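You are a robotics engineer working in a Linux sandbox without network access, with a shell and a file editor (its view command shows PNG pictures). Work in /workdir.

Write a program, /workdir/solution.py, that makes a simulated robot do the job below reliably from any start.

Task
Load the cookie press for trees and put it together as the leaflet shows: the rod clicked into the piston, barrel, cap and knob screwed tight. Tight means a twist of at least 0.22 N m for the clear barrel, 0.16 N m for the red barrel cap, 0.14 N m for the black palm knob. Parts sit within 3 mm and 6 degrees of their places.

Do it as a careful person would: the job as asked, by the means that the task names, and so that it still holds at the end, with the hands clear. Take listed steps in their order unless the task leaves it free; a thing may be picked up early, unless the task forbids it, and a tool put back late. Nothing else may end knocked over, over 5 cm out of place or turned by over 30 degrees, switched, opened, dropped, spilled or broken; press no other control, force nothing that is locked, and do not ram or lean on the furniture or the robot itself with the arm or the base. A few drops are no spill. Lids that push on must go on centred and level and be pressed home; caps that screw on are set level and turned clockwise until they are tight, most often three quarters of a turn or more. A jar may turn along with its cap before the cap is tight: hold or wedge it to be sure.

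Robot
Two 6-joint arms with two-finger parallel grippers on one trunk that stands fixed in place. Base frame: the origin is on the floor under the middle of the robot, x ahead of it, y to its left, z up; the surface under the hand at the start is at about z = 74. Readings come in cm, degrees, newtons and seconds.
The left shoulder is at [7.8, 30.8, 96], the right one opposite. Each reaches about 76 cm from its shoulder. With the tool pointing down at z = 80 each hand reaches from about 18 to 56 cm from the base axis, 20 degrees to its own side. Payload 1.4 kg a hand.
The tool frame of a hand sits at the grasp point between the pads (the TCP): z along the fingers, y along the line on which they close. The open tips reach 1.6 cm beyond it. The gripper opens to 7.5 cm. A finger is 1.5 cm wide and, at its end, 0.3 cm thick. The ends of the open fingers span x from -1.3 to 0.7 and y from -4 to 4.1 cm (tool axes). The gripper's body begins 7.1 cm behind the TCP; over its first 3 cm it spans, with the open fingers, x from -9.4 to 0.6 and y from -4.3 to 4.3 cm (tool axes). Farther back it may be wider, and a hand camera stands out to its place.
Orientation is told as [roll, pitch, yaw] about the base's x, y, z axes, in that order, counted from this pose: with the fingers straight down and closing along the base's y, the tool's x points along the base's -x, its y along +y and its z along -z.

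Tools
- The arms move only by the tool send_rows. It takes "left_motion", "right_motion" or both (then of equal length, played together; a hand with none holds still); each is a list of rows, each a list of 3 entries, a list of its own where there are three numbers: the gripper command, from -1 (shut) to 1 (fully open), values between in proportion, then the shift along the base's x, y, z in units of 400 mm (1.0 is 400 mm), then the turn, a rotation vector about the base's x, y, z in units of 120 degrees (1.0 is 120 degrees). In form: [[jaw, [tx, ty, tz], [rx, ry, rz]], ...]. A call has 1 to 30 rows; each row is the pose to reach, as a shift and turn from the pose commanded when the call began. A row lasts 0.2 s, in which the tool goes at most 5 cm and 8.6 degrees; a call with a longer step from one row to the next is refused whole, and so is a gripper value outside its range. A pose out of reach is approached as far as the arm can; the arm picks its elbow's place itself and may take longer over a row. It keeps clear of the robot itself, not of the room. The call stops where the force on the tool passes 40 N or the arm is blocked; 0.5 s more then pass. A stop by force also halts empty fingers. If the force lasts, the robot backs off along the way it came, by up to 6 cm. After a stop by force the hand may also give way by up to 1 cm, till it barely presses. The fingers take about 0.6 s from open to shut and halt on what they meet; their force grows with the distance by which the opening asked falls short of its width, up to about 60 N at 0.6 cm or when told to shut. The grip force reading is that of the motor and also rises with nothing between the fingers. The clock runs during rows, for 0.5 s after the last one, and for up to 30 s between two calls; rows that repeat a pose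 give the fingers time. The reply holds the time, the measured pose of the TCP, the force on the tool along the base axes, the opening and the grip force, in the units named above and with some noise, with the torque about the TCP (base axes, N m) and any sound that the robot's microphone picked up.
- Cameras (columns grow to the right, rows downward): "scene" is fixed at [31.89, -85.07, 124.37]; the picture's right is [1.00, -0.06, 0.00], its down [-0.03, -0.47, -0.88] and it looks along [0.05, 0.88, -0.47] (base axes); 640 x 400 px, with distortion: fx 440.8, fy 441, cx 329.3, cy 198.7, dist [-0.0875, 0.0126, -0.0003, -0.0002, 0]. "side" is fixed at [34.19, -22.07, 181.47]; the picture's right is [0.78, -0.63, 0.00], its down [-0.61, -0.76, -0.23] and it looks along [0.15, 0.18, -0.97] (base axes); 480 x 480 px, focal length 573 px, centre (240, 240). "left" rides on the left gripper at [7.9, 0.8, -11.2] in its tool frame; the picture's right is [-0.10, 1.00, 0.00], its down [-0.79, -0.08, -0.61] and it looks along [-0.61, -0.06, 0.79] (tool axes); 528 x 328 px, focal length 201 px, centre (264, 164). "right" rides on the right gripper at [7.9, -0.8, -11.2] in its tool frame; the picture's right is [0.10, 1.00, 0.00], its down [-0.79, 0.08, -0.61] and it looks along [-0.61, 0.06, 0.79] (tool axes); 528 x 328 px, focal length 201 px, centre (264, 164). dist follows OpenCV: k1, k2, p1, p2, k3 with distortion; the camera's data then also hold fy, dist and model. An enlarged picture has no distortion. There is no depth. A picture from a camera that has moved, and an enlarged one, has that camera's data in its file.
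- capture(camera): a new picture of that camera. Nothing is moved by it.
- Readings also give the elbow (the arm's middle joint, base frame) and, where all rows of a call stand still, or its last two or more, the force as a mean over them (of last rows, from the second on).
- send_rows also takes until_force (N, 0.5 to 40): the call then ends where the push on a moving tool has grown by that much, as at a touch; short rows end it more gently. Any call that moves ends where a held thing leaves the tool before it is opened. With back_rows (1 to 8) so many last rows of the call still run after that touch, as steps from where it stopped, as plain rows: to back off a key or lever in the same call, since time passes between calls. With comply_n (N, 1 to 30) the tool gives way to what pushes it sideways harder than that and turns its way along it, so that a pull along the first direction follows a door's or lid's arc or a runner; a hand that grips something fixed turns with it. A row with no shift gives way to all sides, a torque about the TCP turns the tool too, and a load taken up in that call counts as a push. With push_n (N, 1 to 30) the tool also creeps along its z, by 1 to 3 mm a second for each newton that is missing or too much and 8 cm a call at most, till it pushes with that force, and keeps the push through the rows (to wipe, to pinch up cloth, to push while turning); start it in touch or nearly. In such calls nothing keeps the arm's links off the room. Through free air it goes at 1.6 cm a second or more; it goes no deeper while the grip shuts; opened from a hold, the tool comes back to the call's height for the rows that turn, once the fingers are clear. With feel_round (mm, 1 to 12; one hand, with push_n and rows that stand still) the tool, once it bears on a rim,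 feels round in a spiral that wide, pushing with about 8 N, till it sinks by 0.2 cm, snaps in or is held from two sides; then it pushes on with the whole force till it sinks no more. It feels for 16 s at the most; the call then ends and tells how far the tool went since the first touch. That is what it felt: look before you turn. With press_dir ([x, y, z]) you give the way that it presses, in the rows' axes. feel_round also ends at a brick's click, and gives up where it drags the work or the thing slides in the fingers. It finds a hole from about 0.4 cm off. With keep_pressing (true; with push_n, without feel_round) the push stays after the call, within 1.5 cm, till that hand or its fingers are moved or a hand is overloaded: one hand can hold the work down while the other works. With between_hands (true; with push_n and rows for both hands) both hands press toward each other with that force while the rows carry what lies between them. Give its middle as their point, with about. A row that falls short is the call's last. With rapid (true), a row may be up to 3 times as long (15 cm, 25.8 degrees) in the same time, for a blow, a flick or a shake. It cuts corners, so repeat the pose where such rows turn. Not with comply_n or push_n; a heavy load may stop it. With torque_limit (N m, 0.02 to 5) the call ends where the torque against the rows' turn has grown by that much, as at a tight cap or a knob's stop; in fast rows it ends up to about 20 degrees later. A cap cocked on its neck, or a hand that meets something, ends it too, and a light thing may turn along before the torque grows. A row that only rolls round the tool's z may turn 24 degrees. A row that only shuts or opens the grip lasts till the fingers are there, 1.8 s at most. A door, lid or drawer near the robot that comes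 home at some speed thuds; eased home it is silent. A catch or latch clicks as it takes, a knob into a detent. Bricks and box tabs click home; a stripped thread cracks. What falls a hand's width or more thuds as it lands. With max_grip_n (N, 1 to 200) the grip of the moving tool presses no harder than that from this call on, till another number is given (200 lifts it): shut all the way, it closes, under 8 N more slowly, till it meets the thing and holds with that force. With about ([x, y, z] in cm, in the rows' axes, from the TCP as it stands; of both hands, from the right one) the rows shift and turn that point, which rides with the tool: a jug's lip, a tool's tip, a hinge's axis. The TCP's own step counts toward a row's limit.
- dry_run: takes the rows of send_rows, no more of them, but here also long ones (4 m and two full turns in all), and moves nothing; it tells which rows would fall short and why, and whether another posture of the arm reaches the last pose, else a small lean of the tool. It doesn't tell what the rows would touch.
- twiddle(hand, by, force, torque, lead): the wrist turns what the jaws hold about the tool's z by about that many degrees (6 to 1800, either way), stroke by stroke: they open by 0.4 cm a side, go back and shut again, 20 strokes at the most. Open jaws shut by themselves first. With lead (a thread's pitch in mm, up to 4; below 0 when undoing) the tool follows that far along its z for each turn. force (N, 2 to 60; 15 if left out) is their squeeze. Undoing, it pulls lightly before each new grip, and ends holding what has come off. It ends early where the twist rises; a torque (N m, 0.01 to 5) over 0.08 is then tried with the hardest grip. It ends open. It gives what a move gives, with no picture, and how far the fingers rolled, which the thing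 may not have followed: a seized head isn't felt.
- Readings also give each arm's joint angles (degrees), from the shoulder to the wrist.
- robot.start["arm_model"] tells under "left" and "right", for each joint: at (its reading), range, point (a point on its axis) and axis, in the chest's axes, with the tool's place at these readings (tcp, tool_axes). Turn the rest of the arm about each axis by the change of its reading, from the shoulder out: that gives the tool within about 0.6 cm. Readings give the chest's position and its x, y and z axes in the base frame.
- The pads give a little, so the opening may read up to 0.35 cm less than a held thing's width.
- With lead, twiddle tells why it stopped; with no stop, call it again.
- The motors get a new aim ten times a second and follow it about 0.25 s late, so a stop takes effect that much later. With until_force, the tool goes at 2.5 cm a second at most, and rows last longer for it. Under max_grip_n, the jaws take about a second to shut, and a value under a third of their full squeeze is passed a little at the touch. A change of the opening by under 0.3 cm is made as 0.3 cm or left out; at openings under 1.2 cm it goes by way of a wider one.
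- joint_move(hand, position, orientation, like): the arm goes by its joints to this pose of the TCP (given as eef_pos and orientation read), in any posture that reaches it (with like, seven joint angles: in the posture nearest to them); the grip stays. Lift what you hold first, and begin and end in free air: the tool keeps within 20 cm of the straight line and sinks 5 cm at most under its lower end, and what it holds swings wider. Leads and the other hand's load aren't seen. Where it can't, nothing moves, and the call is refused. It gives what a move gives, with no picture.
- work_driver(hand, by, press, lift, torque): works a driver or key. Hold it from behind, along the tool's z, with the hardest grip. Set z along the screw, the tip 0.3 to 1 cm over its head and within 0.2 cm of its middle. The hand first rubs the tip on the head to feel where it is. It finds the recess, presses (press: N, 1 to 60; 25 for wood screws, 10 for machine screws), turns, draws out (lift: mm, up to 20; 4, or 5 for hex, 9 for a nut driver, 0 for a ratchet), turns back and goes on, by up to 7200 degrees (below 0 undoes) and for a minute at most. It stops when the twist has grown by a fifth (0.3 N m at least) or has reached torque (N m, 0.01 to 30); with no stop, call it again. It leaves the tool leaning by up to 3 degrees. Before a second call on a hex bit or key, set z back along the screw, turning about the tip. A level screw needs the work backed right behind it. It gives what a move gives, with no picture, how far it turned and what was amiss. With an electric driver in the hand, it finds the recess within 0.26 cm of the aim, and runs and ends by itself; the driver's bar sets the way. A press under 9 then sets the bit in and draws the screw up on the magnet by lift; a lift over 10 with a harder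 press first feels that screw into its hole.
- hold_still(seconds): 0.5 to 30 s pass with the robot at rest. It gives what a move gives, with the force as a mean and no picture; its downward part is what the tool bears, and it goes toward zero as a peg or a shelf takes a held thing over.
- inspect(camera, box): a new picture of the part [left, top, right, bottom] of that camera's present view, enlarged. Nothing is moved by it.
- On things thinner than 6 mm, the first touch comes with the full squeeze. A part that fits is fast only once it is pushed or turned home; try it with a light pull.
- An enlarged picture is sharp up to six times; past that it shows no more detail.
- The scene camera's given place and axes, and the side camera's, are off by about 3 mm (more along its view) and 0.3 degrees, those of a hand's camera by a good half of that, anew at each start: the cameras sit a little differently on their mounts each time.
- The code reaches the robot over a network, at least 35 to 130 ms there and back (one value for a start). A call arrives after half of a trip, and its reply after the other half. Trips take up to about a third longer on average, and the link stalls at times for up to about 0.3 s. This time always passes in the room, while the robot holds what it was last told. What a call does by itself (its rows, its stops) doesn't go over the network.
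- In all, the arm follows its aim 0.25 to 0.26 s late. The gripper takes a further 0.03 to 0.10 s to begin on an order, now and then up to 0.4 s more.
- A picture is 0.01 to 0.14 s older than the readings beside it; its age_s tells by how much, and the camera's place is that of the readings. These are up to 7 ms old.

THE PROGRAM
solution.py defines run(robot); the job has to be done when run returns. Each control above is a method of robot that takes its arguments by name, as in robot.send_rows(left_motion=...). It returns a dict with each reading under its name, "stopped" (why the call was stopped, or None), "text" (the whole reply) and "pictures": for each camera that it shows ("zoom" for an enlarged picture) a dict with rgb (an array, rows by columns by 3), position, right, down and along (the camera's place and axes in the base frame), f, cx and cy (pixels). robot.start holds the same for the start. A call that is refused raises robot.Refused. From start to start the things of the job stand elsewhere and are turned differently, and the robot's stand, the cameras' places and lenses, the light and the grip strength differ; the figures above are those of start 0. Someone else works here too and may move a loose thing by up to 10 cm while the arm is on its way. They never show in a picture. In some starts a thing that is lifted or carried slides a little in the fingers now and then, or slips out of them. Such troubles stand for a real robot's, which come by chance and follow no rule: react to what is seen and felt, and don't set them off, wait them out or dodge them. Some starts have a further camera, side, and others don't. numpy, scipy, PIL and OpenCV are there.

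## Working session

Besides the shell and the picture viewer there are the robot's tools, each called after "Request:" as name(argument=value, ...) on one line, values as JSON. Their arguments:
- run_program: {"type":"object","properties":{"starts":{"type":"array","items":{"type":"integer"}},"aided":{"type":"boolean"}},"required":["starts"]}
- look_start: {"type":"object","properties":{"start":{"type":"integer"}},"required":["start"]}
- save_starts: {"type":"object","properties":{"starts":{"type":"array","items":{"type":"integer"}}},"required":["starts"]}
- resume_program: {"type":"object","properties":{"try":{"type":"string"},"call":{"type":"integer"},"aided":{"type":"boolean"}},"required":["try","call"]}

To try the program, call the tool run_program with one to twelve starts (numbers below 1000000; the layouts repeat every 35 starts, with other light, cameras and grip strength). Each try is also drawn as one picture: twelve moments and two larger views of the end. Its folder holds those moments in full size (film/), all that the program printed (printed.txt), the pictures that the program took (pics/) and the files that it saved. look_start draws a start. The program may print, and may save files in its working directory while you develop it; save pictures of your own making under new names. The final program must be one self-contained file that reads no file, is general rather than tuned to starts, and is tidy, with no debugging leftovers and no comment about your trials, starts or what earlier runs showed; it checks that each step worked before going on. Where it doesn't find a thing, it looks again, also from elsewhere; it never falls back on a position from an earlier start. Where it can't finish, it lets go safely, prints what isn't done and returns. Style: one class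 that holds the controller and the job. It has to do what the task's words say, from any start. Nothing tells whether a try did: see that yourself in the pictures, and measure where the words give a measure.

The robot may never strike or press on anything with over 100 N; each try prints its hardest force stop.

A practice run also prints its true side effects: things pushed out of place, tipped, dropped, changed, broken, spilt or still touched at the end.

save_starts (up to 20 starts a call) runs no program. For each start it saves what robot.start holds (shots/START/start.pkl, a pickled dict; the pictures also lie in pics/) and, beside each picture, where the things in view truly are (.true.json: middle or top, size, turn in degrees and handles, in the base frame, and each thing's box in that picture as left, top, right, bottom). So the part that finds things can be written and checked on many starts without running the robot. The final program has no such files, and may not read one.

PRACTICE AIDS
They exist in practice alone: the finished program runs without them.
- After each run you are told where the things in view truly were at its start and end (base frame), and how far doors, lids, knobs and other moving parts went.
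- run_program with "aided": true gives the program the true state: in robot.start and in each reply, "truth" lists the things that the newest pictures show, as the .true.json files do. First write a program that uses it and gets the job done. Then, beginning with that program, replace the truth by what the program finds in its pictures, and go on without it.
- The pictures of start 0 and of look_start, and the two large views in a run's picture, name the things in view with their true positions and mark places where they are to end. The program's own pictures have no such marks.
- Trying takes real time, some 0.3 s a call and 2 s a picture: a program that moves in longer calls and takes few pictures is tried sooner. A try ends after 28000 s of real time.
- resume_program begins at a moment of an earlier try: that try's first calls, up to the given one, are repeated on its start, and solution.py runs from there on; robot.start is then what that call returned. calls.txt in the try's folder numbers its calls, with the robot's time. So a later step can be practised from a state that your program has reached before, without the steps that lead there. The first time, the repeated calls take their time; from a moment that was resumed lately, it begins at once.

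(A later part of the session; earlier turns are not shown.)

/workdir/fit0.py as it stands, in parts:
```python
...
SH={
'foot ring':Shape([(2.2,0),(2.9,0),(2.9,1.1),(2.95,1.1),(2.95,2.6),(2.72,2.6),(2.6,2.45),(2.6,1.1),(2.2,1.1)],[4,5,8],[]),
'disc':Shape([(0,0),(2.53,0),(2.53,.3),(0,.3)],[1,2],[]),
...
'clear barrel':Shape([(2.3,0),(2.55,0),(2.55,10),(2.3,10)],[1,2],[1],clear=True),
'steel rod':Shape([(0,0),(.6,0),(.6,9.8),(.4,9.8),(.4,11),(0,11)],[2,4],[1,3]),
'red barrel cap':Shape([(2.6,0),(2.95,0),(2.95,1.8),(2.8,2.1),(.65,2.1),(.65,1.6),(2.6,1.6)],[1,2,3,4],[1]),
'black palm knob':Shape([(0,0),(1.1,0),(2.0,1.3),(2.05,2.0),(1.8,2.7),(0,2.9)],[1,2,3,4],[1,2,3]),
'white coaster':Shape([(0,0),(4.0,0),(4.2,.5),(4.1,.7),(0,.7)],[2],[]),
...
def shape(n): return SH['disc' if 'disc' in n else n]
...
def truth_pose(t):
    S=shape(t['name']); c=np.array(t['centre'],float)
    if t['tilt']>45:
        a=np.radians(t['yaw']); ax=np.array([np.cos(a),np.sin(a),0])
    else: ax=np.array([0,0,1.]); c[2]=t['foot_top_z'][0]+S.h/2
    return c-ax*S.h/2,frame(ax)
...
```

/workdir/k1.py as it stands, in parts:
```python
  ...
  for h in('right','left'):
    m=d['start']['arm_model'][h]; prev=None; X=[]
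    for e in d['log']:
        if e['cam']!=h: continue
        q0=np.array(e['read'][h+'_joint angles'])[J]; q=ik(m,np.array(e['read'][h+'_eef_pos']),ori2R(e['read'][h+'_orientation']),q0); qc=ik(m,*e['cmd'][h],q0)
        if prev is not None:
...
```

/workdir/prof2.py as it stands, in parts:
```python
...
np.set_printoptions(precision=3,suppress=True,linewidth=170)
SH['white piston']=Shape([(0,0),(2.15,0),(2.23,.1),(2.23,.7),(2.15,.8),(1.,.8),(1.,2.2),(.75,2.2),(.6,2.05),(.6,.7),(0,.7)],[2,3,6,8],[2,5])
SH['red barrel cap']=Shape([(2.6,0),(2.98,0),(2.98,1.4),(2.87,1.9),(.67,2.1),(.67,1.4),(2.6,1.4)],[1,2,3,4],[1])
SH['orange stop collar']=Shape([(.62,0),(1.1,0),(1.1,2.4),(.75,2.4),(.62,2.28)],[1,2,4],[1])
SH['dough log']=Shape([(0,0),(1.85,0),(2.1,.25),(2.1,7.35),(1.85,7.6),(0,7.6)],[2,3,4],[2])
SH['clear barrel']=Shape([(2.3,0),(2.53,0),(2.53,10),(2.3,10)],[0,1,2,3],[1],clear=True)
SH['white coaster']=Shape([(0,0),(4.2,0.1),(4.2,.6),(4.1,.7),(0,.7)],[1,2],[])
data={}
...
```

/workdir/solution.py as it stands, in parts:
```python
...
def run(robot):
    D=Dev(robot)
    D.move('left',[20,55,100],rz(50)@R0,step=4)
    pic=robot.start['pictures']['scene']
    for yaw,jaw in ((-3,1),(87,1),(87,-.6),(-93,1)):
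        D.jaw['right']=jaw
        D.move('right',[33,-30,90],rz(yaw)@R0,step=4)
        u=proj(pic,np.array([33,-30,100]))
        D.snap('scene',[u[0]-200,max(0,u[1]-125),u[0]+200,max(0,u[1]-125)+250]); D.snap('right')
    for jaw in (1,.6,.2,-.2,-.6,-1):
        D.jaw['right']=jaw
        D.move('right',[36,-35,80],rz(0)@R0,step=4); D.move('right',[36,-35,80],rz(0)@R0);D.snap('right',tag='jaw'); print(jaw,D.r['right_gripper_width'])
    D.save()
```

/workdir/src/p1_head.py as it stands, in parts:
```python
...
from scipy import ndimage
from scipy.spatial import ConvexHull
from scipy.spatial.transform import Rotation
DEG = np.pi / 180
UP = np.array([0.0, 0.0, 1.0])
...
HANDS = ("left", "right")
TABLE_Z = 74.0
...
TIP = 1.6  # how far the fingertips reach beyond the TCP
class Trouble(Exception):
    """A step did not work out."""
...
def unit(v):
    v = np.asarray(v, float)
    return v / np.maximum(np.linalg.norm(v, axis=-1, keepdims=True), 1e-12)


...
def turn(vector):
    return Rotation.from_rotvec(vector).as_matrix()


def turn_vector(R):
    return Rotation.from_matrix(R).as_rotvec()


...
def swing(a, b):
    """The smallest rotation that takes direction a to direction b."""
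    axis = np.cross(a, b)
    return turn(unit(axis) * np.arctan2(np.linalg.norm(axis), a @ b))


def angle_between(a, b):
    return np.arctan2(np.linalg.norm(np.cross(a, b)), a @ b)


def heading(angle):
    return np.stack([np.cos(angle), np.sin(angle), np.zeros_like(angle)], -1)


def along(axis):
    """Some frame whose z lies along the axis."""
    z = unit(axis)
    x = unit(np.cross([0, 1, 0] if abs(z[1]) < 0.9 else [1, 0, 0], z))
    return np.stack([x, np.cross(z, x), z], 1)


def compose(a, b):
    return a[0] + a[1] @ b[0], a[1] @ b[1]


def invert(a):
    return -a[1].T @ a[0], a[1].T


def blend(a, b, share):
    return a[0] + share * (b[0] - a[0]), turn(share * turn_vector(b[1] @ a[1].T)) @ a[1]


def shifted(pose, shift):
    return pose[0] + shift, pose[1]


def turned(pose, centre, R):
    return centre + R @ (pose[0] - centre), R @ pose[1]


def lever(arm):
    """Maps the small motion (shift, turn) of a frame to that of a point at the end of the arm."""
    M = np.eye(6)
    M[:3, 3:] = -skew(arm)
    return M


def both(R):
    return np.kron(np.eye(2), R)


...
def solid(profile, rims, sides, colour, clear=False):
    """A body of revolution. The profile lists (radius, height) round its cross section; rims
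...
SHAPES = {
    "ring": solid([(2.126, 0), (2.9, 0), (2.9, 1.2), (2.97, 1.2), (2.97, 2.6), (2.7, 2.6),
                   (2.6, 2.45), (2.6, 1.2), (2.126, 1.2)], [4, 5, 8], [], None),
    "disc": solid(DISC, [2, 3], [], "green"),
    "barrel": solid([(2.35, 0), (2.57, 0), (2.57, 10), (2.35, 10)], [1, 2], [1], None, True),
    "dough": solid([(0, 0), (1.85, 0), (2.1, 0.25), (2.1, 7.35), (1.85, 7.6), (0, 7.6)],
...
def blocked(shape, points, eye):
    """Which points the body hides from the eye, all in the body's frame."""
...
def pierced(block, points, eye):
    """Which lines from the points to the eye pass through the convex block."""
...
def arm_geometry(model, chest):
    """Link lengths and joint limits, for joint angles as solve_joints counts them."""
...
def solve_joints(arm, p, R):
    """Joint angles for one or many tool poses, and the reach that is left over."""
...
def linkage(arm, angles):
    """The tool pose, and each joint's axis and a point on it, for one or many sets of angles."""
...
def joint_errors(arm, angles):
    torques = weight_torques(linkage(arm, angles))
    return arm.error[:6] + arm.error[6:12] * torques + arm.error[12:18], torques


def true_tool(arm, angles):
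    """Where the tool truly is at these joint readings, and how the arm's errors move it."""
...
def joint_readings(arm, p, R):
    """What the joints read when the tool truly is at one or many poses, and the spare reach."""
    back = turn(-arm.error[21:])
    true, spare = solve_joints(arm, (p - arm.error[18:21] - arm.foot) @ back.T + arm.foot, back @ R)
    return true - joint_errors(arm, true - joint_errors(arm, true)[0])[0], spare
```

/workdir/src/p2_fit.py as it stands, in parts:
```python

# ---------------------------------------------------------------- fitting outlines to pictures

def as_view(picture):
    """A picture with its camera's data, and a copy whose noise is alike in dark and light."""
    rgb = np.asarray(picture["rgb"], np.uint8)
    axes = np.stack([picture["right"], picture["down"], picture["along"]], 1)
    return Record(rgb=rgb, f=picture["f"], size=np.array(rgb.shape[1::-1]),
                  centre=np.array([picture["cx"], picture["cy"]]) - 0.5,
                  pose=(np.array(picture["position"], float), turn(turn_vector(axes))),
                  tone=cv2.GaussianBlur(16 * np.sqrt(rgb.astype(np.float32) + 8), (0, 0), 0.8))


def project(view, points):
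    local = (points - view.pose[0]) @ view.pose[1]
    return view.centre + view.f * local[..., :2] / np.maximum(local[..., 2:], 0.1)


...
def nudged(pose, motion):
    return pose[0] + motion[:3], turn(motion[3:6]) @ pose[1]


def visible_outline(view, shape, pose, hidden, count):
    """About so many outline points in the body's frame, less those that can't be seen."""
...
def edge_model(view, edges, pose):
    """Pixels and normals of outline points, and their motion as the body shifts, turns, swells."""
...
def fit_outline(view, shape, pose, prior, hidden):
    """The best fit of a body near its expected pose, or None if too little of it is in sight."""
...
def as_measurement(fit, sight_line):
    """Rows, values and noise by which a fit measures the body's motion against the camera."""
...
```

```bash
cd /workdir; cat > src/p3_space.py <<'E'

# ---------------------------------------------------------------- room to move

def hand_spheres(opening):
    """Spheres (x, y, z, radius) that fill the gripper, in the tool's frame."""
    spheres = [(x, y, -8.3, 1.3) for x in (-8.2, -5.6, -3.2, -0.6) for y in (-4, -2, 0, 2, 4)]
    spheres += [(-4.4, 0, z, 3.3) for z in (-11.5, -14, -16.6, -19)]
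    spheres += [(x, 0, -12, 1) for x in (0, 2, 4, 6)] + [(8.9, y, -12.3, 1.8) for y in (-0.8, 0.8)]
    for z in (1.45, 0.8, 0, -1, -2, -3, -4, -5, -6.5):
        back = np.interp(z, [-5, -4, -2, 0, TIP], [-9.5, -6.8, -3.8, -2, -0.5])
        r = np.interp(z, [-5, TIP], [1.1, 0.15])
        for x in np.linspace(back + r, 0.7 - r, int(2 - back / 1.4)):
            spheres += [(x, side * (opening / 2 + r), z, r) for side in (1, -1)]
    return np.array(spheres)


def body_spheres(shape, pose):
    """Small spheres all round a body."""
    rim = (shape.radius - 0.3) * heading(np.arange(10) * np.pi / 5)
    heights = np.linspace(0.15, shape.height - 0.15, int(2 + shape.height / 2))
    points = (rim + heights[:, None, None] * UP).reshape(-1, 3)
    return np.c_[points @ pose[1].T + pose[0], np.full(len(points), 0.3)]


def arm_spheres(arm, angles, carried):
    """Centres and radii of the spheres on the tool and along the links, for many joint readings."""
    chain = linkage(arm, angles + joint_errors(arm, angles)[0])
    _, shoulder, elbow, knuckle, wrist, _ = np.moveaxis(chain.points, -2, 0)
    links = [a + share * (b - a) for a, b, count in ((elbow, knuckle, 6), (elbow, shoulder, 2))
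             for share in np.linspace(0.4 if count == 2 else 0, 0.6 if count == 2 else 1, count)]
    links += [wrist + 6.5 * chain.axes[:, 4]]
    centres = np.concatenate([chain.p[:, None] + carried[:, :3] @ chain.R.transpose(0, 2, 1),
                              np.stack(links, 1)], 1)
    centres = (centres - arm.foot) @ turn(arm.error[21:]).T + arm.foot + arm.error[18:21]
    return centres, np.r_[carried[:, 3], [4.3] * len(links)]


def box(centre, axes, half):
    return Record(centre=np.array(centre, float), axes=axes, half=np.array(half, float))


def cylinder(shape, pose):
    return box(pose[0] + pose[1][:, 2] * shape.height / 2, pose[1], [shape.radius, shape.height / 2])


def distance(solid, points):
    """Signed distance from a box, or from a cylinder if it has only two half sizes."""
    local = abs((points - solid.centre) @ solid.axes)
    if len(solid.half) == 2:
        local = np.stack([np.hypot(local[..., 0], local[..., 1]), local[..., 2]], -1)
    over = local - solid.half
    return np.sqrt((np.maximum(over, 0) ** 2).sum(-1)) + np.minimum(over.max(-1), 0)


TORSO = box([0, 0, 45], np.eye(3), [13.5, 40, 47.5])

E
cat > src/p4_core.py <<'E'

# ---------------------------------------------------------------- the controller and the job

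SLACK = np.array([0.4, 0.9, 0.8, 0.6, 0.5, 0.5]) * DEG  # more than friction lets a joint lag


class CookiePress:
    """Finds the parts, keeps track of them and puts the press together with both arms."""

    def __init__(self, robot):
        self.robot = robot
        self.cov = np.zeros((0, 0))
        self.arms, self.frames, self.fixtures = {}, {}, []
        for hand in HANDS:
            arm = arm_geometry(robot.start["arm_model"][hand], robot.start["chest position"])
            arm.error, arm.slot = ARM_TYPICAL.copy(), self.new_slot(ARM_SPREAD)
            arm.angles, arm.jaw, arm.held = None, 1.0, None
            self.arms[hand] = arm
        self.note(robot.start)
        for camera, picture in robot.start["pictures"].items():
            view = as_view(picture)
            if camera in HANDS:
                mount = compose(invert(self.arms[camera].read), view.pose)
                self.add(camera + " camera", camera, mount, [0.18] * 3 + [0.2 * DEG] * 3)
            else:
                self.add(camera + " camera", None, view.pose, [0.4] * 3 + [0.3 * DEG] * 3)
            frame = self.frames[camera + " camera"]
            frame.mount, frame.view = frame.pose, view

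    # ---- the filter

    def new_slot(self, spread):
        size = len(self.cov)
        self.cov = np.pad(self.cov, (0, len(spread)))
        self.cov[size:, size:] = np.diag(np.square(spread))
        return slice(size, len(self.cov))

    def add(self, name, parent, pose, spread):
        """Starts to track a frame afresh; its pose and spread are given in its parent's frame."""
        slot = self.frames[name].slot if name in self.frames else self.new_slot(spread)
        self.cov[slot], self.cov[:, slot] = 0, 0
        self.frames[name] = Record(parent=parent, pose=pose, slot=slot, shape=SHAPES.get(name))
        self.loosen(name, spread)

    def loosen(self, name, spread):
        slot = self.frames[name].slot
        self.cov[slot, slot] += np.diag(np.square(spread))

    def locate(self, name):
        """A frame's pose in the room, and how small changes of the filter's state move it."""
        jacobian = np.zeros((6, len(self.cov)))
        if name is None:
            return (np.zeros(3), np.eye(3)), jacobian
        if name in HANDS:
            arm = self.arms[name]
            pose, jacobian[:, arm.slot] = true_tool(arm, arm.angles)
            return pose, jacobian
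        frame = self.frames[name]
        base, jacobian = self.locate(frame.parent)
        pose = compose(base, frame.pose)
        jacobian = lever(pose[0] - base[0]) @ jacobian
        jacobian[:, frame.slot] += both(base[1])
        return pose, jacobian

    def pose(self, name):
        return self.locate(name)[0]

    def relation(self, name, other):
        """How the filter's state moves a frame against another one, in the room's axes."""
        (pose, jacobian), (base, base_jacobian) = self.locate(name), self.locate(other)
        return jacobian - lever(pose[0] - base[0]) @ base_jacobian

    def attach(self, name, parent):
        """From now on the frame moves with this parent."""
        frame, base = self.frames[name], self.pose(parent)
        change = np.eye(len(self.cov))
        change[frame.slot] = both(base[1].T) @ self.relation(name, parent)
        frame.pose, frame.parent = compose(invert(base), self.pose(name)), parent
        self.cov = change @ self.cov @ change.T

    def correct(self, rows, values, noise):
        """Takes in the measurement that rows times the state's error comes to these values."""
        gain = np.linalg.solve(rows @ self.cov @ rows.T + noise, rows @ self.cov).T
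        self.cov = self.cov - gain @ rows @ self.cov
        self.cov = (self.cov + self.cov.T) / 2
        change = gain @ values
        for arm in self.arms.values():
            arm.error += change[arm.slot]
        for frame in self.frames.values():
            frame.pose = nudged(frame.pose, change[frame.slot])

    def note(self, reply):
        """Keeps a reply's readings; the play in an arm that has moved is partly new."""
        self.reading = reply
        for hand, arm in self.arms.items():
            R = Rotation.from_euler("xyz", reply[hand + "_orientation"], degrees=True).as_matrix()
            arm.read = np.array(reply[hand + "_eef_pos"], float), R @ TOOL_DOWN
            arm.opening = reply[hand + "_gripper_width"]
            arm.force = np.array(reply[hand + "_contact_force"], float)
            angles, before = solve_joints(arm, *arm.read)[0], arm.angles
            moved = 0 if before is None else abs(angles - before).max()
            if moved > 0.15 * DEG:
                play = arm.slot.start + np.arange(12, 18)
                kept = 0.92 * np.exp(-moved / (20 * DEG))
                arm.error[12:18] *= kept
                self.cov[play] *= kept
                self.cov[:, play] *= kept
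                self.cov[play, play] += (1 - kept ** 2) * PLAY ** 2
            arm.angles = angles

    # ---- looking

    def parts(self):
        return [name for name, frame in self.frames.items() if frame.shape]

    def hidden(self, eye, points, name):
        """Which points other parts or the robot hide from the eye."""
        covered = np.zeros(len(points), bool)
        for other in self.parts():
            if other != name and not SHAPES[other].clear:
                p, R = self.pose(other)
                covered |= blocked(SHAPES[other], (points - p) @ R, (eye - p) @ R)
        for hand, arm in self.arms.items():
            p, R = self.pose(hand)
            local, local_eye = (points - p) @ R, (eye - p) @ R
            covered |= pierced(PALM, local, local_eye) | pierced(WRIST, local, local_eye)
            for mirror in ([1, 1, 1], [1, -1, 1]):
                inner = [0, arm.opening / 2, 0]
                covered |= pierced(FINGER, local * mirror - inner, local_eye * mirror - inner)
        return covered

    def snap(self, camera, window=None):
        """A new picture, whole or of a window, placed where its camera truly is."""
        if window is None:
            picture = self.robot.capture(camera=camera)["pictures"][camera]
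        else:
            picture = self.robot.inspect(camera=camera, box=window)["pictures"]["zoom"]
        view = as_view(picture)
        view.camera = camera + " camera"
        if camera in HANDS:
            read = compose(view.pose, invert(self.frames[view.camera].mount))
            self.arms[camera].angles = solve_joints(self.arms[camera], *read)[0]
        view.pose = self.pose(view.camera)
        return view

    def close_up(self, camera, name):
        """An enlarged picture of a part, or None if the camera can't see enough of it."""
        view, pose = self.frames[camera + " camera"].view, self.pose(name)
        view.pose = self.pose(camera + " camera")
        edges = visible_outline(view, SHAPES[name], pose,
                                lambda points: self.hidden(view.pose[0], points, name), 120)
        if edges.share < 0.35:
            return None
        relation, model = self.relation(name, camera + " camera"), edge_model(view, edges, pose)
        motion = model.motion[..., :6] @ relation
        margin = 2 + 2.5 * np.sqrt(dot(motion @ self.cov, motion).mean(0))
        offsets = model.pixels - view.centre
        pixels = view.centre + offsets * (1 + view.bulge * dot(offsets, offsets)[:, None] / view.f ** 2)
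        low, high = pixels.min(0) - margin, pixels.max(0) + margin
        extra = np.maximum(view.size / 6 - (high - low), 0) / 2
        window = np.r_[np.maximum(low - extra, 0), np.minimum(high + extra, view.size)]
        return self.snap(camera, [int(round(edge)) for edge in window])

    def measure(self, view, name):
        """Fits a part to a picture and, if it fits well, corrects the filter by it."""
        view.pose, pose = self.pose(view.camera), self.pose(name)
        relation = self.relation(name, view.camera)
        fit = fit_outline(view, SHAPES[name], pose, relation @ self.cov @ relation.T,
                          lambda points: self.hidden(view.pose[0], points, name))
        self.last_fit = fit
        if fit is None or fit.support < 0.4 or fit.surprise > 30:
            return False
        rows, values, noise = as_measurement(fit, pose[0] - view.pose[0])
        self.correct(rows @ relation, values, noise)
        return True

    def look(self, camera, name):
        view = self.close_up(camera, name)
        return view is not None and self.measure(view, name)

    # ---- moving

    def play(self, hand, poses, start=None, **options):
        """Sends tool poses, as the arm reads them, as rows. False if a call was stopped."""
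        arm = self.arms[hand]
        start = start or arm.read
        while poses:
            rows = []
            for p, R in poses[:30]:
                shift, spin = (p - start[0]) / 40, turn_vector(R @ start[1].T) / (120 * DEG)
                if max(abs(shift).max(), np.linalg.norm(spin)) > 1:
                    break
                rows.append([float(arm.jaw), shift.tolist(), spin.tolist()])
            self.note(self.robot.send_rows(**{hand + "_motion": rows}, **options))
            if self.reading["stopped"]:
                return False
            start, poses = poses[len(rows) - 1], poses[len(rows):]
        return True

    def follow(self, hand, path, pace=3.5, **options):
        """Goes through closely spaced joint readings, by about pace cm a row, easing in and out."""
        chain = linkage(self.arms[hand], path)
        turns = np.linalg.norm(turn_vector(chain.R[1:] @ chain.R[:-1].transpose(0, 2, 1)), axis=1)
        steps = np.maximum(np.linalg.norm(np.diff(chain.p, axis=0), axis=1) / pace, turns / (7.5 * DEG))
        progress = np.r_[0, np.cumsum(steps + 1e-9)]
        rows = np.arange(int(progress[-1] + 2.5))
        speed = np.minimum(np.minimum(rows + 1, rows[::-1] + 1) / 2.2, 1)
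        marks = np.cumsum(speed) / speed.sum() * progress[-1]
        chain = linkage(self.arms[hand], np.stack([np.interp(marks, progress, a) for a in path.T], 1))
        start = linkage(self.arms[hand], path[0])
        return self.play(hand, list(zip(chain.p, chain.R)), (start.p, start.R), **options)

    def line(self, hand, start, goal, count=12):
        """Joint readings and spare reach along the straight way between two true poses."""
        p, R = zip(*(blend(start, goal, share) for share in np.linspace(0, 1, count)))
        return joint_readings(self.arms[hand], np.array(p), np.array(R))

    def glide(self, hand, goal, pace=2.0, **options):
        return self.follow(hand, self.line(hand, self.pose(hand), goal)[0], pace, **options)

    def settle(self, hand, goal, way=-UP):
        """Comes to a pose exactly, with each joint's slack taken up for going on this way."""
        arm = self.arms[hand]
        target = joint_readings(arm, *goal)[0]
        onward = joint_readings(arm, *shifted(goal, way))[0] - target
        slack = np.where(onward > -0.03 * DEG, SLACK, -SLACK)
        chain = linkage(arm, target - np.outer([1, 1, 0.6, 0.2, 0], slack))
        for _ in range(3):
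            self.play(hand, list(zip(chain.p, chain.R)))
            if np.linalg.norm(self.pose(hand)[0] - goal[0]) < 0.05:
                break

    def set_jaw(self, hand, opening, force=None):
        """Opens or shuts the fingers where the hand stands."""
        arm = self.arms[hand]
        arm.jaw = 2 * min(opening, FULL_OPENING) / FULL_OPENING - 1
        self.play(hand, [arm.read] * 2, **({"max_grip_n": force} if force else {}))
E
python - <<'E'
s=open('/workdir/src/p2_fit.py').read()
old=s[s.index('def as_view'):s.index('def project')]
new='''def as_view(picture):
    """A picture freed of distortion, with a toned copy whose noise is alike in dark and light."""
    rgb, f = np.asarray(picture["rgb"], np.uint8), picture["f"]
    centre = np.array([picture["cx"], picture["cy"]]) - 0.5
    distortion = np.array(picture.get("dist", np.zeros(5)), float)
    if distortion.any():
        rgb = cv2.undistort(rgb, np.array([[f, 0, centre[0]], [0, f, centre[1]], UP]), distortion)
    axes = np.stack([picture["right"], picture["down"], picture["along"]], 1)
    return Record(rgb=rgb, f=f, centre=centre, size=np.array(rgb.shape[1::-1]), bulge=distortion[0],
                  pose=(np.array(picture["position"], float), turn(turn_vector(axes))),
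                  tone=cv2.GaussianBlur(16 * np.sqrt(rgb.astype(np.float32) + 8), (0, 0), 0.8))


'''
open('/workdir/src/p2_fit.py','w').write(s.replace(old,new))
E
cat > build.py <<'E'
import glob,sys
open('/workdir/press.py','w').write(''.join(open(f).read() for f in sorted(glob.glob('/workdir/src/p*.py'))))
E
cat > dev.py <<'E'
import os
os.environ.setdefault('OPENBLAS_NUM_THREADS','1')
import pickle,time,sys,traceback
import numpy as np, cv2
cv2.setNumThreads(1)
import press
from press import *
np.set_printoptions(precision=2,suppress=True,linewidth=170)
NAMES={'foot ring':'ring','green tree disc':'disc','dough log':'dough','white piston':'piston','orange stop collar':'collar','clear barrel':'barrel','steel rod':'rod','red barrel cap':'cap','black palm knob':'knob','yellow star disc':'star','pink heart disc':'heart','white coaster':'coaster','leaflet':'leaflet'}
def truth_pose(t):
    S=SHAPES[NAMES[t['name']]]; c=np.array(t['centre'],float)
    if t['tilt']>45: ax=heading(np.radians(t['yaw']))
    else: ax=UP; c[2]=t['foot_top_z'][0]+S.height/2
    return c-ax*S.height/2,along(ax)
class Proxy:
    def __init__(s,robot,n=0):
        s.r=robot; s.start=robot.start; s.Refused=robot.Refused; s.n=n; s.f=open('log.txt','w',buffering=1); s.truth={}; s.t=robot.start.get('time_s',0)
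        s.keep(robot.start)
    def keep(s,r):
        for t in r.get('truth') or []: s.truth[NAMES.get(t['name'],t['name'])]=t
    def log(s,*a): print(*a,file=s.f)
    def __getattr__(s,name):
        def call(**kw):
            try: r=getattr(s.r,name)(**kw)
            except s.Refused as e:
                s.log('REFUSED',name,e); raise
            s.n+=1; s.keep(r); s.t=r.get('time_s',s.t)
            if name not in('capture','inspect'):
                h=kw.get('hand') or ('left' if 'left_motion' in kw else 'right')
                m=kw.get(h+'_motion'); o={k:v for k,v in kw.items() if 'motion' not in k}
                extra={k:v for k,v in r.items() if not k.startswith(('left','right','chest')) and k not in('text','pictures','truth','time_s','stopped')}
                if h+'_eef_pos' in r:
                    s.log('#%d t%.0f %s %s'%(s.n,s.t,name[:4],h[0]),('n%d j%.2f d%s'%(len(m),m[-1][0],np.array(m[-1][1])*40) if m else ''),o or '','p',r[h+'_eef_pos'],'F',r[h+'_contact_force'],'T',r[h+'_wrist_torque'],'w',r[h+'_gripper_width'],'g',r[h+'_grasp_force'],r['stopped'] or '',extra or '')
                if os.environ.get('VERB') or s.__dict__.get('verbose'): s.log('    TEXT',[l for l in r['text'].split('\n') if not l.startswith(('left','right','chest','time_s','truth'))])
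            return r
        return call
class Dev(press.CookiePress):
    overlays=True
    def __init__(s,robot):
        super().__init__(Proxy(robot)); os.makedirs('ov',exist_ok=True)
    @classmethod
    def resume(cls,robot,path):
        s=cls.__new__(cls); d=pickle.load(open(path,'rb')); n=d.pop('_n'); s.__dict__.update(d); s.robot=Proxy(robot,n); os.makedirs('ov',exist_ok=True)
        for k,f in s.frames.items(): f.shape=SHAPES.get(k)
        return s
    def log(s,*a): s.robot.log(*a)
    def checkpoint(s,tag):
        d={k:v for k,v in s.__dict__.items() if k!='robot'}; d['_n']=s.robot.n
        pickle.dump(d,open('ck_%s.pkl'%tag,'wb')); s.log('CHECKPOINT',tag,'call',s.robot.n); print('ck',tag,s.robot.n)
    def from_truth(s):
        for n,t in s.robot.truth.items():
            if n in SHAPES: s.add(n,None,truth_pose(t),[.06,.06,.02,.002,.002,.02])
        if 'rod' in s.frames: s.add('holder',None,(s.pose('rod')[0]-.6*UP,np.eye(3)),[.1,.1,.02,.002,.002,.02])
    def show(s,name):
        p,R=s.pose(name); t=s.robot.truth.get(name); c=p+R[:,2]*SHAPES[name].height/2
        return '%s c%s tilt %.1f'%(name,c,angle_between(R[:,2],UP)/DEG)+(' true %s tilt %s yaw %s'%(t['centre'],t['tilt'],t['yaw']) if t else '')
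    def draw(s,view,names,tag):
        im=view.rgb.copy(); view.pose=s.pose(view.camera)
        for name in names:
            pose=s.pose(name); e=visible_outline(view,SHAPES[name],pose,lambda p:s.hidden(view.pose[0],p,name),260)
            for x,y in np.round(project(view,e.points@pose[1].T+pose[0])).astype(int): im[y:y+1,x:x+1]=(0,255,0) if name!='disc' else (255,0,255)
        cv2.putText(im,tag,(3,im.shape[0]-6),0,.45,(255,255,0),1)
        cv2.imwrite('ov/%03d_%s.png'%(s.robot.n,names[0] if names else 'x'),im[...,::-1])
    def measure(s,view,name):
        t=time.process_time(); ok=super().measure(view,name); f=s.last_fit
        tag='%s %s '%(view.camera[:5],name)+('none' if f is None else 'sup %.2f sur %.0f'%(f.support,f.surprise))+('' if ok else ' REJECT')
        s.log('  @%d'%s.robot.n,tag,'' if f is None else 'd%s r%s'%(f.motion[:3],f.motion[3:]/DEG),s.show(name),'%.2fs'%(time.process_time()-t))
        if s.overlays:
            old=s.frames[name].pose
            if not ok and f is not None:
                base=s.pose(s.frames[name].parent); s.frames[name].pose=compose(invert(base),nudged(s.pose(name),f.motion))
            s.draw(view,[name],tag); s.frames[name].pose=old
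        return ok
def tool(yaw,tilt=0):
    return turn(UP*yaw*DEG)@turn([0,-tilt*DEG,0])@TOOL_DOWN
E
python build.py; cat > t1.py <<'E'
import pickle,sys,time,os
from dev import *
os.makedirs('/tmp/t1',exist_ok=True)
for st in (0,13,18):
    d=pickle.load(open(f'/workdir/runs/005_start{st}/log.pkl','rb')); os.chdir('/tmp/t1')
    class R: start=d['start']; Refused=Exception
    s=Dev(R); s.from_truth(); s.overlays=st==0
    n=ok=0; t=time.time()
    for k,e in enumerate(d['log'][::3]):
        s.note(e['read']); s.robot.n=k
        v=as_view(e['pic']); v.camera=e['cam']+' camera'
        for name in ('disc','heart','cap','coaster','piston','dough','collar','knob','ring','barrel'):
            r=s.measure(v,name)
            if s.last_fit is not None: n+=1; ok+=r
    print(st,n,ok,time.time()-t,[ (s.arms[h].error[:6]/DEG,s.arms[h].error[18:21]) for h in HANDS])
    os.system(f'cp log.txt log{st}.txt')
E
python t1.py; grep -v none /tmp/t1/log0.txt | cut -c1-170 | head -50
```

```text
0 184 178 11.087167501449585 [(array([ 0.58, -0.12, -0.11, -1.82,  0.34, -1.94]), array([-0.78, -0.15,  0.17])), (array([ 0.22, -0.66,  0.65, -0.1 , -0.98,  2.29]), array([0.53, 0.05, 0.44]))]
13 174 174 6.132309436798096 [(array([ 0.44, -0.34, -0.37,  3.65, -1.31, -3.6 ]), array([ 1.35,  0.49, -0.31])), (array([-0.77, -0.55,  0.18,  0.66,  3.18,  0.8 ]), array([ 0.64, -0.26,  0.12]))]
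18 174 174 6.214792728424072 [(array([-0.43, -0.09, -0.4 , -0.65,  1.84,  1.21]), array([-0.28, -0.18,  0.29])), (array([-0.01, -0.51,  0.22, -1.77, -0.29,  1.83]), array([-0.44, -0.08,  0.62]))]
  @0 right cap sup 0.84 sur 0 d[-0.29  0.12 -0.44] r[0.28 1.01 0.41] cap c[ 46.9  -37.3   75.05] tilt 0.0 true [46.9, -37.3, 75.0] tilt 0 yaw -166.0 0.07s
  @0 right knob sup 0.84 sur 3 d[-0.26  0.02 -0.42] r[-1.13  0.03  1.36] knob c[ 49.4  -21.58  75.45] tilt 0.0 true [49.4, -21.6, 75.4] tilt 0 yaw 46.0 0.06s
  @0 right ring sup 0.72 sur 1 d[-0.2  -0.01  0.17] r[ 0.31 -0.08  0.36] ring c[47.3 -2.7 75.3] tilt 0.0 true [47.3, -2.7, 75.3] tilt 0 yaw -17.0 0.04s
  @1 right cap sup 0.83 sur 6 d[ 0.1   0.18 -0.07] r[ 0.31 -0.05  0.22] cap c[ 46.9  -37.31  75.05] tilt 0.0 true [46.9, -37.3, 75.0] tilt 0 yaw -166.0 0.03s
  @1 right knob sup 0.82 sur 2 d[-0.04  0.03 -0.04] r[-0.07  0.05  0.12] knob c[ 49.4  -21.58  75.44] tilt 0.0 true [49.4, -21.6, 75.4] tilt 0 yaw 46.0 0.03s
  @1 right ring sup 0.72 sur 0 d[-0.03  0.    0.02] r[ 0.02 -0.03  0.04] ring c[47.3 -2.7 75.3] tilt 0.0 true [47.3, -2.7, 75.3] tilt 0 yaw -17.0 0.02s
  @2 right cap sup 0.82 sur 0 d[ 0.02 -0.04  0.  ] r[-0.02  0.02  0.01] cap c[ 46.9  -37.33  75.05] tilt 0.0 true [46.9, -37.3, 75.0] tilt 0 yaw -166.0 0.02s
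  @2 right knob sup 0.82 sur 1 d[ 0.02 -0.01 -0.02] r[-0.02  0.01 -0.01] knob c[ 49.4  -21.58  75.44] tilt 0.0 true [49.4, -21.6, 75.4] tilt 0 yaw 46.0 0.02s
  @2 right ring sup 0.71 sur 0 d[-0.01 -0.01  0.01] r[0.01 0.   0.02] ring c[47.3  -2.69 75.3 ] tilt 0.0 true [47.3, -2.7, 75.3] tilt 0 yaw -17.0 0.02s
  @3 right collar sup 0.90 sur 2 d[-0.25  0.33 -0.2 ] r[ 0.2   0.44 -0.1 ] collar c[ 33.   -26.89  75.2 ] tilt 0.0 true [33.0, -26.9, 75.2] tilt 0 yaw 61.0 0.08s
  @3 right knob sup 0.85 sur 1 d[ 0.07 -0.03  0.23] r[ 0.06 -0.18 -0.08] knob c[ 49.4  -21.58  75.44] tilt 0.0 true [49.4, -21.6, 75.4] tilt 0 yaw 46.0 0.02s
  @3 right ring sup 0.72 sur 0 d[ 0.05  0.01 -0.01] r[-0.05 -0.02 -0.1 ] ring c[47.3  -2.68 75.3 ] tilt 0.0 true [47.3, -2.7, 75.3] tilt 0 yaw -17.0 0.02s
  @4 right disc sup 0.86 sur 1 d[-0.33  0.04  0.07] r[0.16 0.09 0.19] disc c[38.99 31.   76.35] tilt 0.0 true [39.0, 31.0, 76.3] tilt 0 yaw -90.0 0.05s
  @4 right heart sup 0.92 sur 16 d[0.03 0.36 0.04] r[-0.08 -0.22  0.05] heart c[39.   22.64 76.37] tilt 0.0 true [39.0, 22.5, 76.3] tilt 0 yaw -90.0 0.02s
  @4 right coaster sup 0.88 sur 4 d[0.05 0.06 0.18] r[-0.03 -0.57  0.13] coaster c[54.03 35.03 74.36] tilt 0.0 true [54.0, 35.0, 74.3] tilt 0 yaw -90.0 0.02s
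  @4 right piston sup 0.71 sur 8 d[-0.13  0.26 -0.06] r[-0.06 -0.01 -0.26] piston c[39.45 10.6  75.11] tilt 0.0 true [39.5, 10.5, 75.1] tilt 0 yaw 33.0 0.02s
  @4 right dough sup 0.89 sur 2 d[-0.05 -0.06 -0.1 ] r[ 0.16  0.23 -0.09] dough c[58.68  9.77 77.8 ] tilt 0.0 true [58.7, 9.8, 77.8] tilt 0 yaw 96.0 0.02s
  @4 right ring sup 0.72 sur 0 d[-0.    0.02 -0.02] r[ 0.01  0.01 -0.01] ring c[47.31 -2.66 75.3 ] tilt 0.0 true [47.3, -2.7, 75.3] tilt 0 yaw -17.0 0.02s
  @4 right barrel sup 0.77 sur 3 d[ 0.03  0.06 -0.06] r[0.05 0.05 0.17] barrel c[48.3  10.83 76.6 ] tilt 90.0 true [48.3, 10.8, 76.6] tilt 90 yaw 106.0 0.03s
  @5 right disc sup 0.87 sur 2 d[0.26 0.28 0.27] r[ 0.34 -0.29 -0.02] disc c[38.98 30.85 76.32] tilt 0.0 true [39.0, 31.0, 76.3] tilt 0 yaw -90.0 0.06s
  @5 right heart sup 0.86 sur 6 d[-0.06 -0.19  0.08] r[ 0.03  0.09 -0.01] heart c[39.   22.53 76.36] tilt 0.0 true [39.0, 22.5, 76.3] tilt 0 yaw -90.0 0.03s
  @5 right coaster sup 0.89 sur 2 d[-0.   -0.1  -0.06] r[ 0.01  0.22 -0.21] coaster c[54.03 35.04 74.36] tilt 0.0 true [54.0, 35.0, 74.3] tilt 0 yaw -90.0 0.03s
  @5 right piston sup 0.75 sur 1 d[ 0.04 -0.01  0.03] r[-0.06 -0.1   0.08] piston c[39.48 10.6  75.11] tilt 0.0 true [39.5, 10.5, 75.1] tilt 0 yaw 33.0 0.03s
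  @5 right ring sup 0.72 sur 0 d[ 0.02  0.04 -0.05] r[0.04 0.01 0.01] ring c[47.31 -2.66 75.3 ] tilt 0.0 true [47.3, -2.7, 75.3] tilt 0 yaw -17.0 0.03s
  @5 right barrel sup 0.84 sur 2 d[ 0.03 -0.01  0.01] r[-0.   -0.03 -0.19] barrel c[48.32 10.82 76.6 ] tilt 90.0 true [48.3, 10.8, 76.6] tilt 90 yaw 106.0 0.03s
  @6 right disc sup 0.87 sur 9 d[-0.28  0.13  0.  ] r[0.06 0.14 0.22] disc c[38.97 30.9  76.32] tilt 0.0 true [39.0, 31.0, 76.3] tilt 0 yaw -90.0 0.03s
  @6 right heart sup 0.91 sur 2 d[-0.03 -0.05 -0.01] r[ 0.03  0.01 -0.01] heart c[39.   22.52 76.36] tilt 0.1 true [39.0, 22.5, 76.3] tilt 0 yaw -90.0 0.03s
  @6 right coaster sup 0.87 sur 1 d[-0.04  0.03  0.01] r[0.02 0.   0.09] coaster c[54.01 35.02 74.36] tilt 0.0 true [54.0, 35.0, 74.3] tilt 0 yaw -90.0 0.03s
  @6 right piston sup 0.78 sur 3 d[-0.03  0.06 -0.02] r[ 0.03 -0.   -0.08] piston c[39.47 10.62 75.11] tilt 0.0 true [39.5, 10.5, 75.1] tilt 0 yaw 33.0 0.03s
  @6 right ring sup 0.74 sur 1 d[ 0.02  0.03 -0.03] r[0.02 0.   0.03] ring c[47.31 -2.66 75.3 ] tilt 0.0 true [47.3, -2.7, 75.3] tilt 0 yaw -17.0 0.03s
  @6 right barrel sup 0.82 sur 2 d[0.03 0.02 0.01] r[-0.04 -0.05 -0.04] barrel c[48.34 10.83 76.6 ] tilt 90.0 true [48.3, 10.8, 76.6] tilt 90 yaw 106.0 0.03s
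  @7 right disc sup 0.85 sur 5 d[ 0.24 -0.    0.02] r[-0.05 -0.16 -0.19] disc c[38.98 30.91 76.32] tilt 0.0 true [39.0, 31.0, 76.3] tilt 0 yaw -90.0 0.03s
  @7 right heart sup 0.93 sur 1 d[-0.02  0.    0.01] r[ 0.01  0.   -0.  ] heart c[39.   22.51 76.36] tilt 0.1 true [39.0, 22.5, 76.3] tilt 0 yaw -90.0 0.03s
  @7 right coaster sup 0.87 sur 2 d[-0.01 -0.05 -0.03] r[ 0.01  0.1  -0.08] coaster c[54.01 35.02 74.36] tilt 0.0 true [54.0, 35.0, 74.3] tilt 0 yaw -90.0 0.03s
  @7 right piston sup 0.69 sur 2 d[ 0.02 -0.04  0.03] r[-0.03 -0.02  0.07] piston c[39.47 10.6  75.11] tilt 0.0 true [39.5, 10.5, 75.1] tilt 0 yaw 33.0 0.02s
  @7 right ring sup 0.74 sur 0 d[-0.01 -0.01  0.01] r[-0.01  0.01 -0.01] ring c[47.3  -2.66 75.3 ] tilt 0.0 true [47.3, -2.7, 75.3] tilt 0 yaw -17.0 0.02s
  @7 right barrel sup 0.75 sur 1 d[ 0.01 -0.01 -0.  ] r[-0.03 -0.01  0.04] barrel c[48.35 10.82 76.6 ] tilt 90.0 true [48.3, 10.8, 76.6] tilt 90 yaw 106.0 0.02s
  @8 right disc sup 0.82 sur 1 d[-0.29  0.15  0.08] r[0.11 0.11 0.24] disc c[38.99 30.92 76.32] tilt 0.0 true [39.0, 31.0, 76.3] tilt 0 yaw -90.0 0.05s
  @8 right heart sup 0.75 sur 4 d[0.05 0.01 0.06] r[-0.05 -0.3   0.18] heart c[39.   22.52 76.37] tilt 0.1 true [39.0, 22.5, 76.3] tilt 0 yaw -90.0 0.02s
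  @8 right cap sup 0.76 sur 1 d[-0.03 -0.03  0.06] r[-0.03  0.05 -0.02] cap c[ 46.91 -37.34  75.05] tilt 0.0 true [46.9, -37.3, 75.0] tilt 0 yaw -166.0 0.06s
  @8 right coaster sup 0.81 sur 2 d[ 0.04 -0.    0.06] r[ 0.03 -0.13 -0.02] coaster c[54.01 35.02 74.36] tilt 0.0 true [54.0, 35.0, 74.3] tilt 0 yaw -90.0 0.02s
  @8 right piston sup 0.71 sur 2 d[-0.01  0.02  0.03] r[-0.03  0.04 -0.03] piston c[39.47 10.6  75.12] tilt 0.0 true [39.5, 10.5, 75.1] tilt 0 yaw 33.0 0.03s
  @8 right dough sup 0.88 sur 1 d[0.02 0.02 0.02] r[-0.01 -0.06 -0.01] dough c[58.71  9.77 77.8 ] tilt 0.0 true [58.7, 9.8, 77.8] tilt 0 yaw 96.0 0.03s
  @8 right collar sup 0.91 sur 1 d[0.01 0.03 0.02] r[-0.02  0.03 -0.01] collar c[ 32.98 -26.92  75.2 ] tilt 0.0 true [33.0, -26.9, 75.2] tilt 0 yaw 61.0 0.03s
  @8 right knob sup 0.83 sur 1 d[ 0.01 -0.   -0.01] r[ 0.01 -0.01  0.01] knob c[ 49.4  -21.62  75.44] tilt 0.0 true [49.4, -21.6, 75.4] tilt 0 yaw 46.0 0.03s
  @8 right ring sup 0.63 sur 0 d[-0.   -0.    0.01] r[-0.   -0.02 -0.  ] ring c[47.31 -2.66 75.3 ] tilt 0.0 true [47.3, -2.7, 75.3] tilt 0 yaw -17.0 0.03s
  @8 right barrel sup 0.79 sur 2 d[0.02 0.01 0.01] r[ 0.01 -0.02  0.01] barrel c[48.36 10.83 76.61] tilt 90.0 true [48.3, 10.8, 76.6] tilt 90 yaw 106.0 0.02s
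  @9 right cap sup 0.78 sur 1 d[ 0.03 -0.05 -0.03] r[-0.04  0.    0.01] cap c[ 46.89 -37.36  75.05] tilt 0.1 true [46.9, -37.3, 75.0] tilt 0 yaw -166.0 0.06s
  @9 right dough sup 0.92 sur 2 d[ 0.12 -0.07 -0.15] r[-0.09  0.05 -0.11] dough c[58.71  9.76 77.8 ] tilt 0.0 true [58.7, 9.8, 77.8] tilt 0 yaw 96.0 0.06s
  @9 right knob sup 0.88 sur 1 d[ 0.02 -0.03 -0.02] r[ 0.04 -0.02  0.05] knob c[ 49.4  -21.62  75.43] tilt 0.0 true [49.4, -21.6, 75.4] tilt 0 yaw 46.0 0.02s
```

```bash
cd /workdir; sed -i 's/from scipy.spatial import ConvexHull/from scipy.spatial import ConvexHull, cKDTree/' src/p1_head.py
cat > src/p5_route.py <<'E'

    # ---- keeping clear

    def carried(self, hand, opening=None):
        """The spheres of a gripper and of what it holds, in the tool's frame."""
        arm = self.arms[hand]
        spheres = hand_spheres(arm.opening if opening is None else opening)
        if arm.held:
            return np.vstack([spheres, body_spheres(SHAPES[arm.held], self.frames[arm.held].pose)])
        return spheres

    def clearance(self, hand, path, carried, ignore=()):
        """The least gap that the arm leaves to its surroundings at each of these joint readings."""
        centres, radii = arm_spheres(self.arms[hand], path, carried)
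        gaps = np.minimum(2 * (centres[..., 2] - radii - TABLE_Z), 6)
        solids = [cylinder(SHAPES[name], self.pose(name)) for name in self.parts()
                  if name not in ignore and self.frames[name].parent != hand]
        for solid in solids + self.fixtures + [TORSO]:
            reach = np.linalg.norm(solid.half) + 5 + radii
            near = np.square(centres - solid.centre).sum(-1) < reach ** 2
            gaps[near] = np.minimum(gaps[near], distance(solid, centres[near]) - radii[near.nonzero()[1]])
        other = other_hand(hand)
        others, sizes = arm_spheres(self.arms[other], self.arms[other].angles[None], self.carried(other))
        apart, nearest = cKDTree(others[0]).query(centres, distance_upper_bound=14)
        return np.minimum(gaps, apart - np.r_[sizes, 0][nearest] - radii).min(1)

    def leeway(self, hand, angles, spare):
        """How far joint readings stay from the ends of their ranges and of the reach, in degrees."""
        low, high = self.arms[hand].limits.T
        return np.minimum(np.minimum(angles - low, high - angles).min(-1) / DEG, 6 * (spare - 0.4))

    def route(self, hand, goal):
        """The joint readings on a short way to the goal that keeps well clear of everything."""
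        arm, start = self.arms[hand], self.pose(hand)
        low, high = arm.limits.T + [[3 * DEG], [-3 * DEG]]
        low[2] = 15 * DEG
        carried, end = self.carried(hand), joint_readings(arm, *goal)[0]
        best = None
        for lift, inward in ((None, 0), (0, 0), (4, 0), (8, 0), (13, 0), (19, 0), (6, 8), (13, 8),
                             (20, 8), (13, 16), (24, 16)):
            stops = [arm.angles, end]
            if lift is not None:
                height = max(start[0][2], goal[0][2]) + lift
                tops = [shifted(pose, (height - pose[0][2]) * UP
                                + inward * unit((arm.foot - pose[0]) * [1, 1, 0]))
                        for pose in (start, goal)]
                over = np.vstack([self.line(hand, start, tops[0], 4)[0][1:],
                                  self.line(hand, tops[1], goal, 4)[0][:-1]])
                stops[1:1] = np.clip(over, low, high)
            path = np.vstack([np.linspace(a, b, int(abs(b - a).max() / (2.5 * DEG)) + 1, endpoint=False)
                              for a, b in zip(stops, stops[1:])] + [end])
            gaps = self.clearance(hand, path, carried)
            gone = np.r_[0, np.cumsum(np.linalg.norm(np.diff(linkage(arm, path).p, axis=0), axis=1))]
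            wanted = np.minimum(np.minimum(gaps[0] + gone / 4, gaps[-1] + (gone[-1] - gone) / 4), 3)
            lack = np.maximum(wanted - gaps, 0).max()
            cost = gone[-1] + 40 * lack + 1000 * (gaps.min() < min(0.5, gaps[0] - 0.1, gaps[-1] - 0.1))
            if best is None or cost < best[0]:
                best = cost, path
            if lack < 0.05:
                break
        if best[0] > 1000:
            raise Trouble(f"the {hand} arm finds no free way")
        return best[1]

    def travel(self, hand, goal):
        pace = 3.5 if self.arms[hand].held else 4.7
        if not self.follow(hand, self.route(hand, goal), pace):
            raise Trouble(f"the {hand} arm was stopped on its way: {self.reading['stopped']}")
E
cat >> src/p3_space.py <<'E'

def other_hand(hand):
    return HANDS[1 - HANDS.index(hand)]

E
python build.py
cat > ex.py <<'E'
from dev import *
class Ex(Dev):
    def hold(s,hand,name,opening=0,force=60):
        s.set_jaw(hand,opening,force); s.play(hand,[s.arms[hand].read]*2)
        s.attach(name,hand); s.arms[hand].held=name; s.loosen(name,[.1,.15,.1,2*DEG,2*DEG,2*DEG])
    def let_go(s,hand,opening):
        name=s.arms[hand].held; s.attach(name,None); s.arms[hand].held=None; s.set_jaw(hand,opening)
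        s.loosen(name,[.15,.15,.15,2*DEG,2*DEG,2*DEG])
    def put(s,name,pose,spread=(.1,.1,.05,.01,.01,.01)): s.add(name,None,pose,spread)
    def aim(s,hand,target):
        """tool pose that brings the held part to the point `target` with its axis up"""
        p,R=s.pose(s.arms[hand].held); pose=turned(s.pose(hand),p,swing(R[:,2],UP)); return shifted(pose,target-p)
    def rel(s,name):
        p,R=s.frames[name].pose; s.log('   in hand',name,p,'axis',R[:,2])
    def warm(s):
        for cam in HANDS:
            v=s.snap(cam)
            for name in ('disc','heart','cap','coaster','piston','dough','collar','knob','ring','barrel'): s.measure(v,name)
    def shot(s,c,half=(70,44),cam='scene'):
        v=s.frames[cam+' camera'].view; v.pose=s.pose(cam+' camera'); u=project(v,np.array(c,float))
        return s.snap(cam,[int(x) for x in np.r_[np.maximum(u-half,0),np.minimum(u+half,v.size)]])
E
cat > solution.py <<'E'
import sys; sys.path.insert(0,'/workdir')
from ex import *
def run(robot):
    s=Ex(robot); s.from_truth(); s.warm(); s.robot.verbose=True
    s.travel('right',(np.array([28,-38,100.]),tool(-15)))
    h='left'; R=tool(-90+20)
    def g(): return (s.pose('disc')[0]+UP*(.1+TIP)-R@[0,0,0],R)
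    s.travel(h,shifted(g(),6*UP)); s.look(h,'disc'); s.look(h,'heart')
    s.set_jaw(h,6.3)
    s.glide(h,shifted(g(),1.2*UP)); s.look(h,'disc'); s.settle(h,shifted(g(),.8*UP)); s.look(h,'disc')
    s.glide(h,shifted(g(),-.1*UP),.3); s.look(h,'disc'); s.log('tool',s.pose(h)[0],g()[0]); s.shot(s.pose('disc')[0],(54,34))
    s.hold(h,'disc',0,20); s.look(h,'disc'); s.rel('disc')
    s.glide(h,shifted(s.pose(h),5*UP)); s.look(h,'disc'); s.rel('disc'); s.look('scene','disc');s.rel('disc')
    s.checkpoint('disc_held')
    R=tool(-40); ring=lambda z: s.pose('ring')[0]+z*UP
    s.travel(h,(ring(9),R)); s.look(h,'disc'); s.look(h,'ring'); s.look('scene','ring'); s.look('scene','disc')
    s.glide(h,s.aim(h,ring(3.3)))
    for k in range(2):
        s.look(h,'disc'); s.look(h,'ring'); s.settle(h,s.aim(h,ring(3.0)))
    s.look(h,'disc'); s.look(h,'ring'); s.look('scene','disc'); s.log('off',s.pose('disc')[0]-ring(0))
    s.checkpoint('disc_over')
    s.glide(h,shifted(s.pose(h),-.9*UP),.2,until_force=4); s.look(h,'disc'); s.log('off',s.pose('disc')[0]-ring(0)); s.shot(ring(2),(54,34))
    s.let_go(h,5.7); s.glide(h,shifted(s.pose(h),4*UP)); s.put('disc',(ring(1.2),np.eye(3))); s.look(h,'disc'); s.look(h,'ring')
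    s.checkpoint('disc_in')
E
```

```text
(no output)
```

Request:
run_program(starts=[0], aided=true)

```text
start 0: the program ran to its end; ended at 42 s after 45 calls; force stops 0; side effects: none; picture: runs/009_start0/film.png
truly, at the start (base frame, cm): foot ring middle [47.3, -2.7, 75.3], turned -17.0 degrees; green tree disc middle [39.0, 31.0, 76.3], turned -90.0 degrees; dough log middle [58.7, 9.8, 77.8], turned 96.0 degrees; white piston middle [39.5, 10.5, 75.1], turned 33.0 degrees; orange stop collar middle [33.0, -26.9, 75.2], turned 61.0 degrees; clear barrel middle [48.3, 10.8, 76.6], turned 106.0 degrees; steel rod middle [55.0, -12.0, 80.1], turned -90.0 degrees; red barrel cap middle [46.9, -37.3, 75.0], turned -166.0 degrees; black palm knob middle [49.4, -21.6, 75.4], turned 46.0 degrees; yellow star disc middle [39.0, 39.5, 76.3], turned -90.0 degrees; pink heart disc middle [39.0, 22.5, 76.3], turned -90.0 degrees; white coaster middle [54.0, 35.0, 74.3], turned -90.0 degrees
truly, at the end (base frame, cm): foot ring middle [47.3, -2.7, 75.3], turned -17.0 degrees; green tree disc middle [42.5, 0.9, 74.1], turned -58.0 degrees; dough log middle [58.7, 9.8, 77.8], turned 96.0 degrees; white piston middle [39.5, 10.5, 75.1], turned 33.0 degrees; orange stop collar middle [33.0, -26.9, 75.2], turned 61.0 degrees; clear barrel middle [48.3, 10.8, 76.6], turned 106.0 degrees; steel rod middle [55.0, -12.0, 80.1], turned -90.0 degrees; red barrel cap middle [46.9, -37.3, 75.0], turned -166.0 degrees; black palm knob middle [49.4, -21.6, 75.4], turned 46.0 degrees; pink heart disc middle [39.0, 22.5, 76.3], turned -90.0 degrees; white coaster middle [54.0, 35.0, 74.3], turned -90.0 degrees; leaflet middle [81.2, 6.2, 87.3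], turned -78.0 degrees; yellow star disc middle [39.0, 39.5, 76.3], turned -90.0 degrees
ck disc_held 21
ck disc_over 38
ck disc_in 45
```

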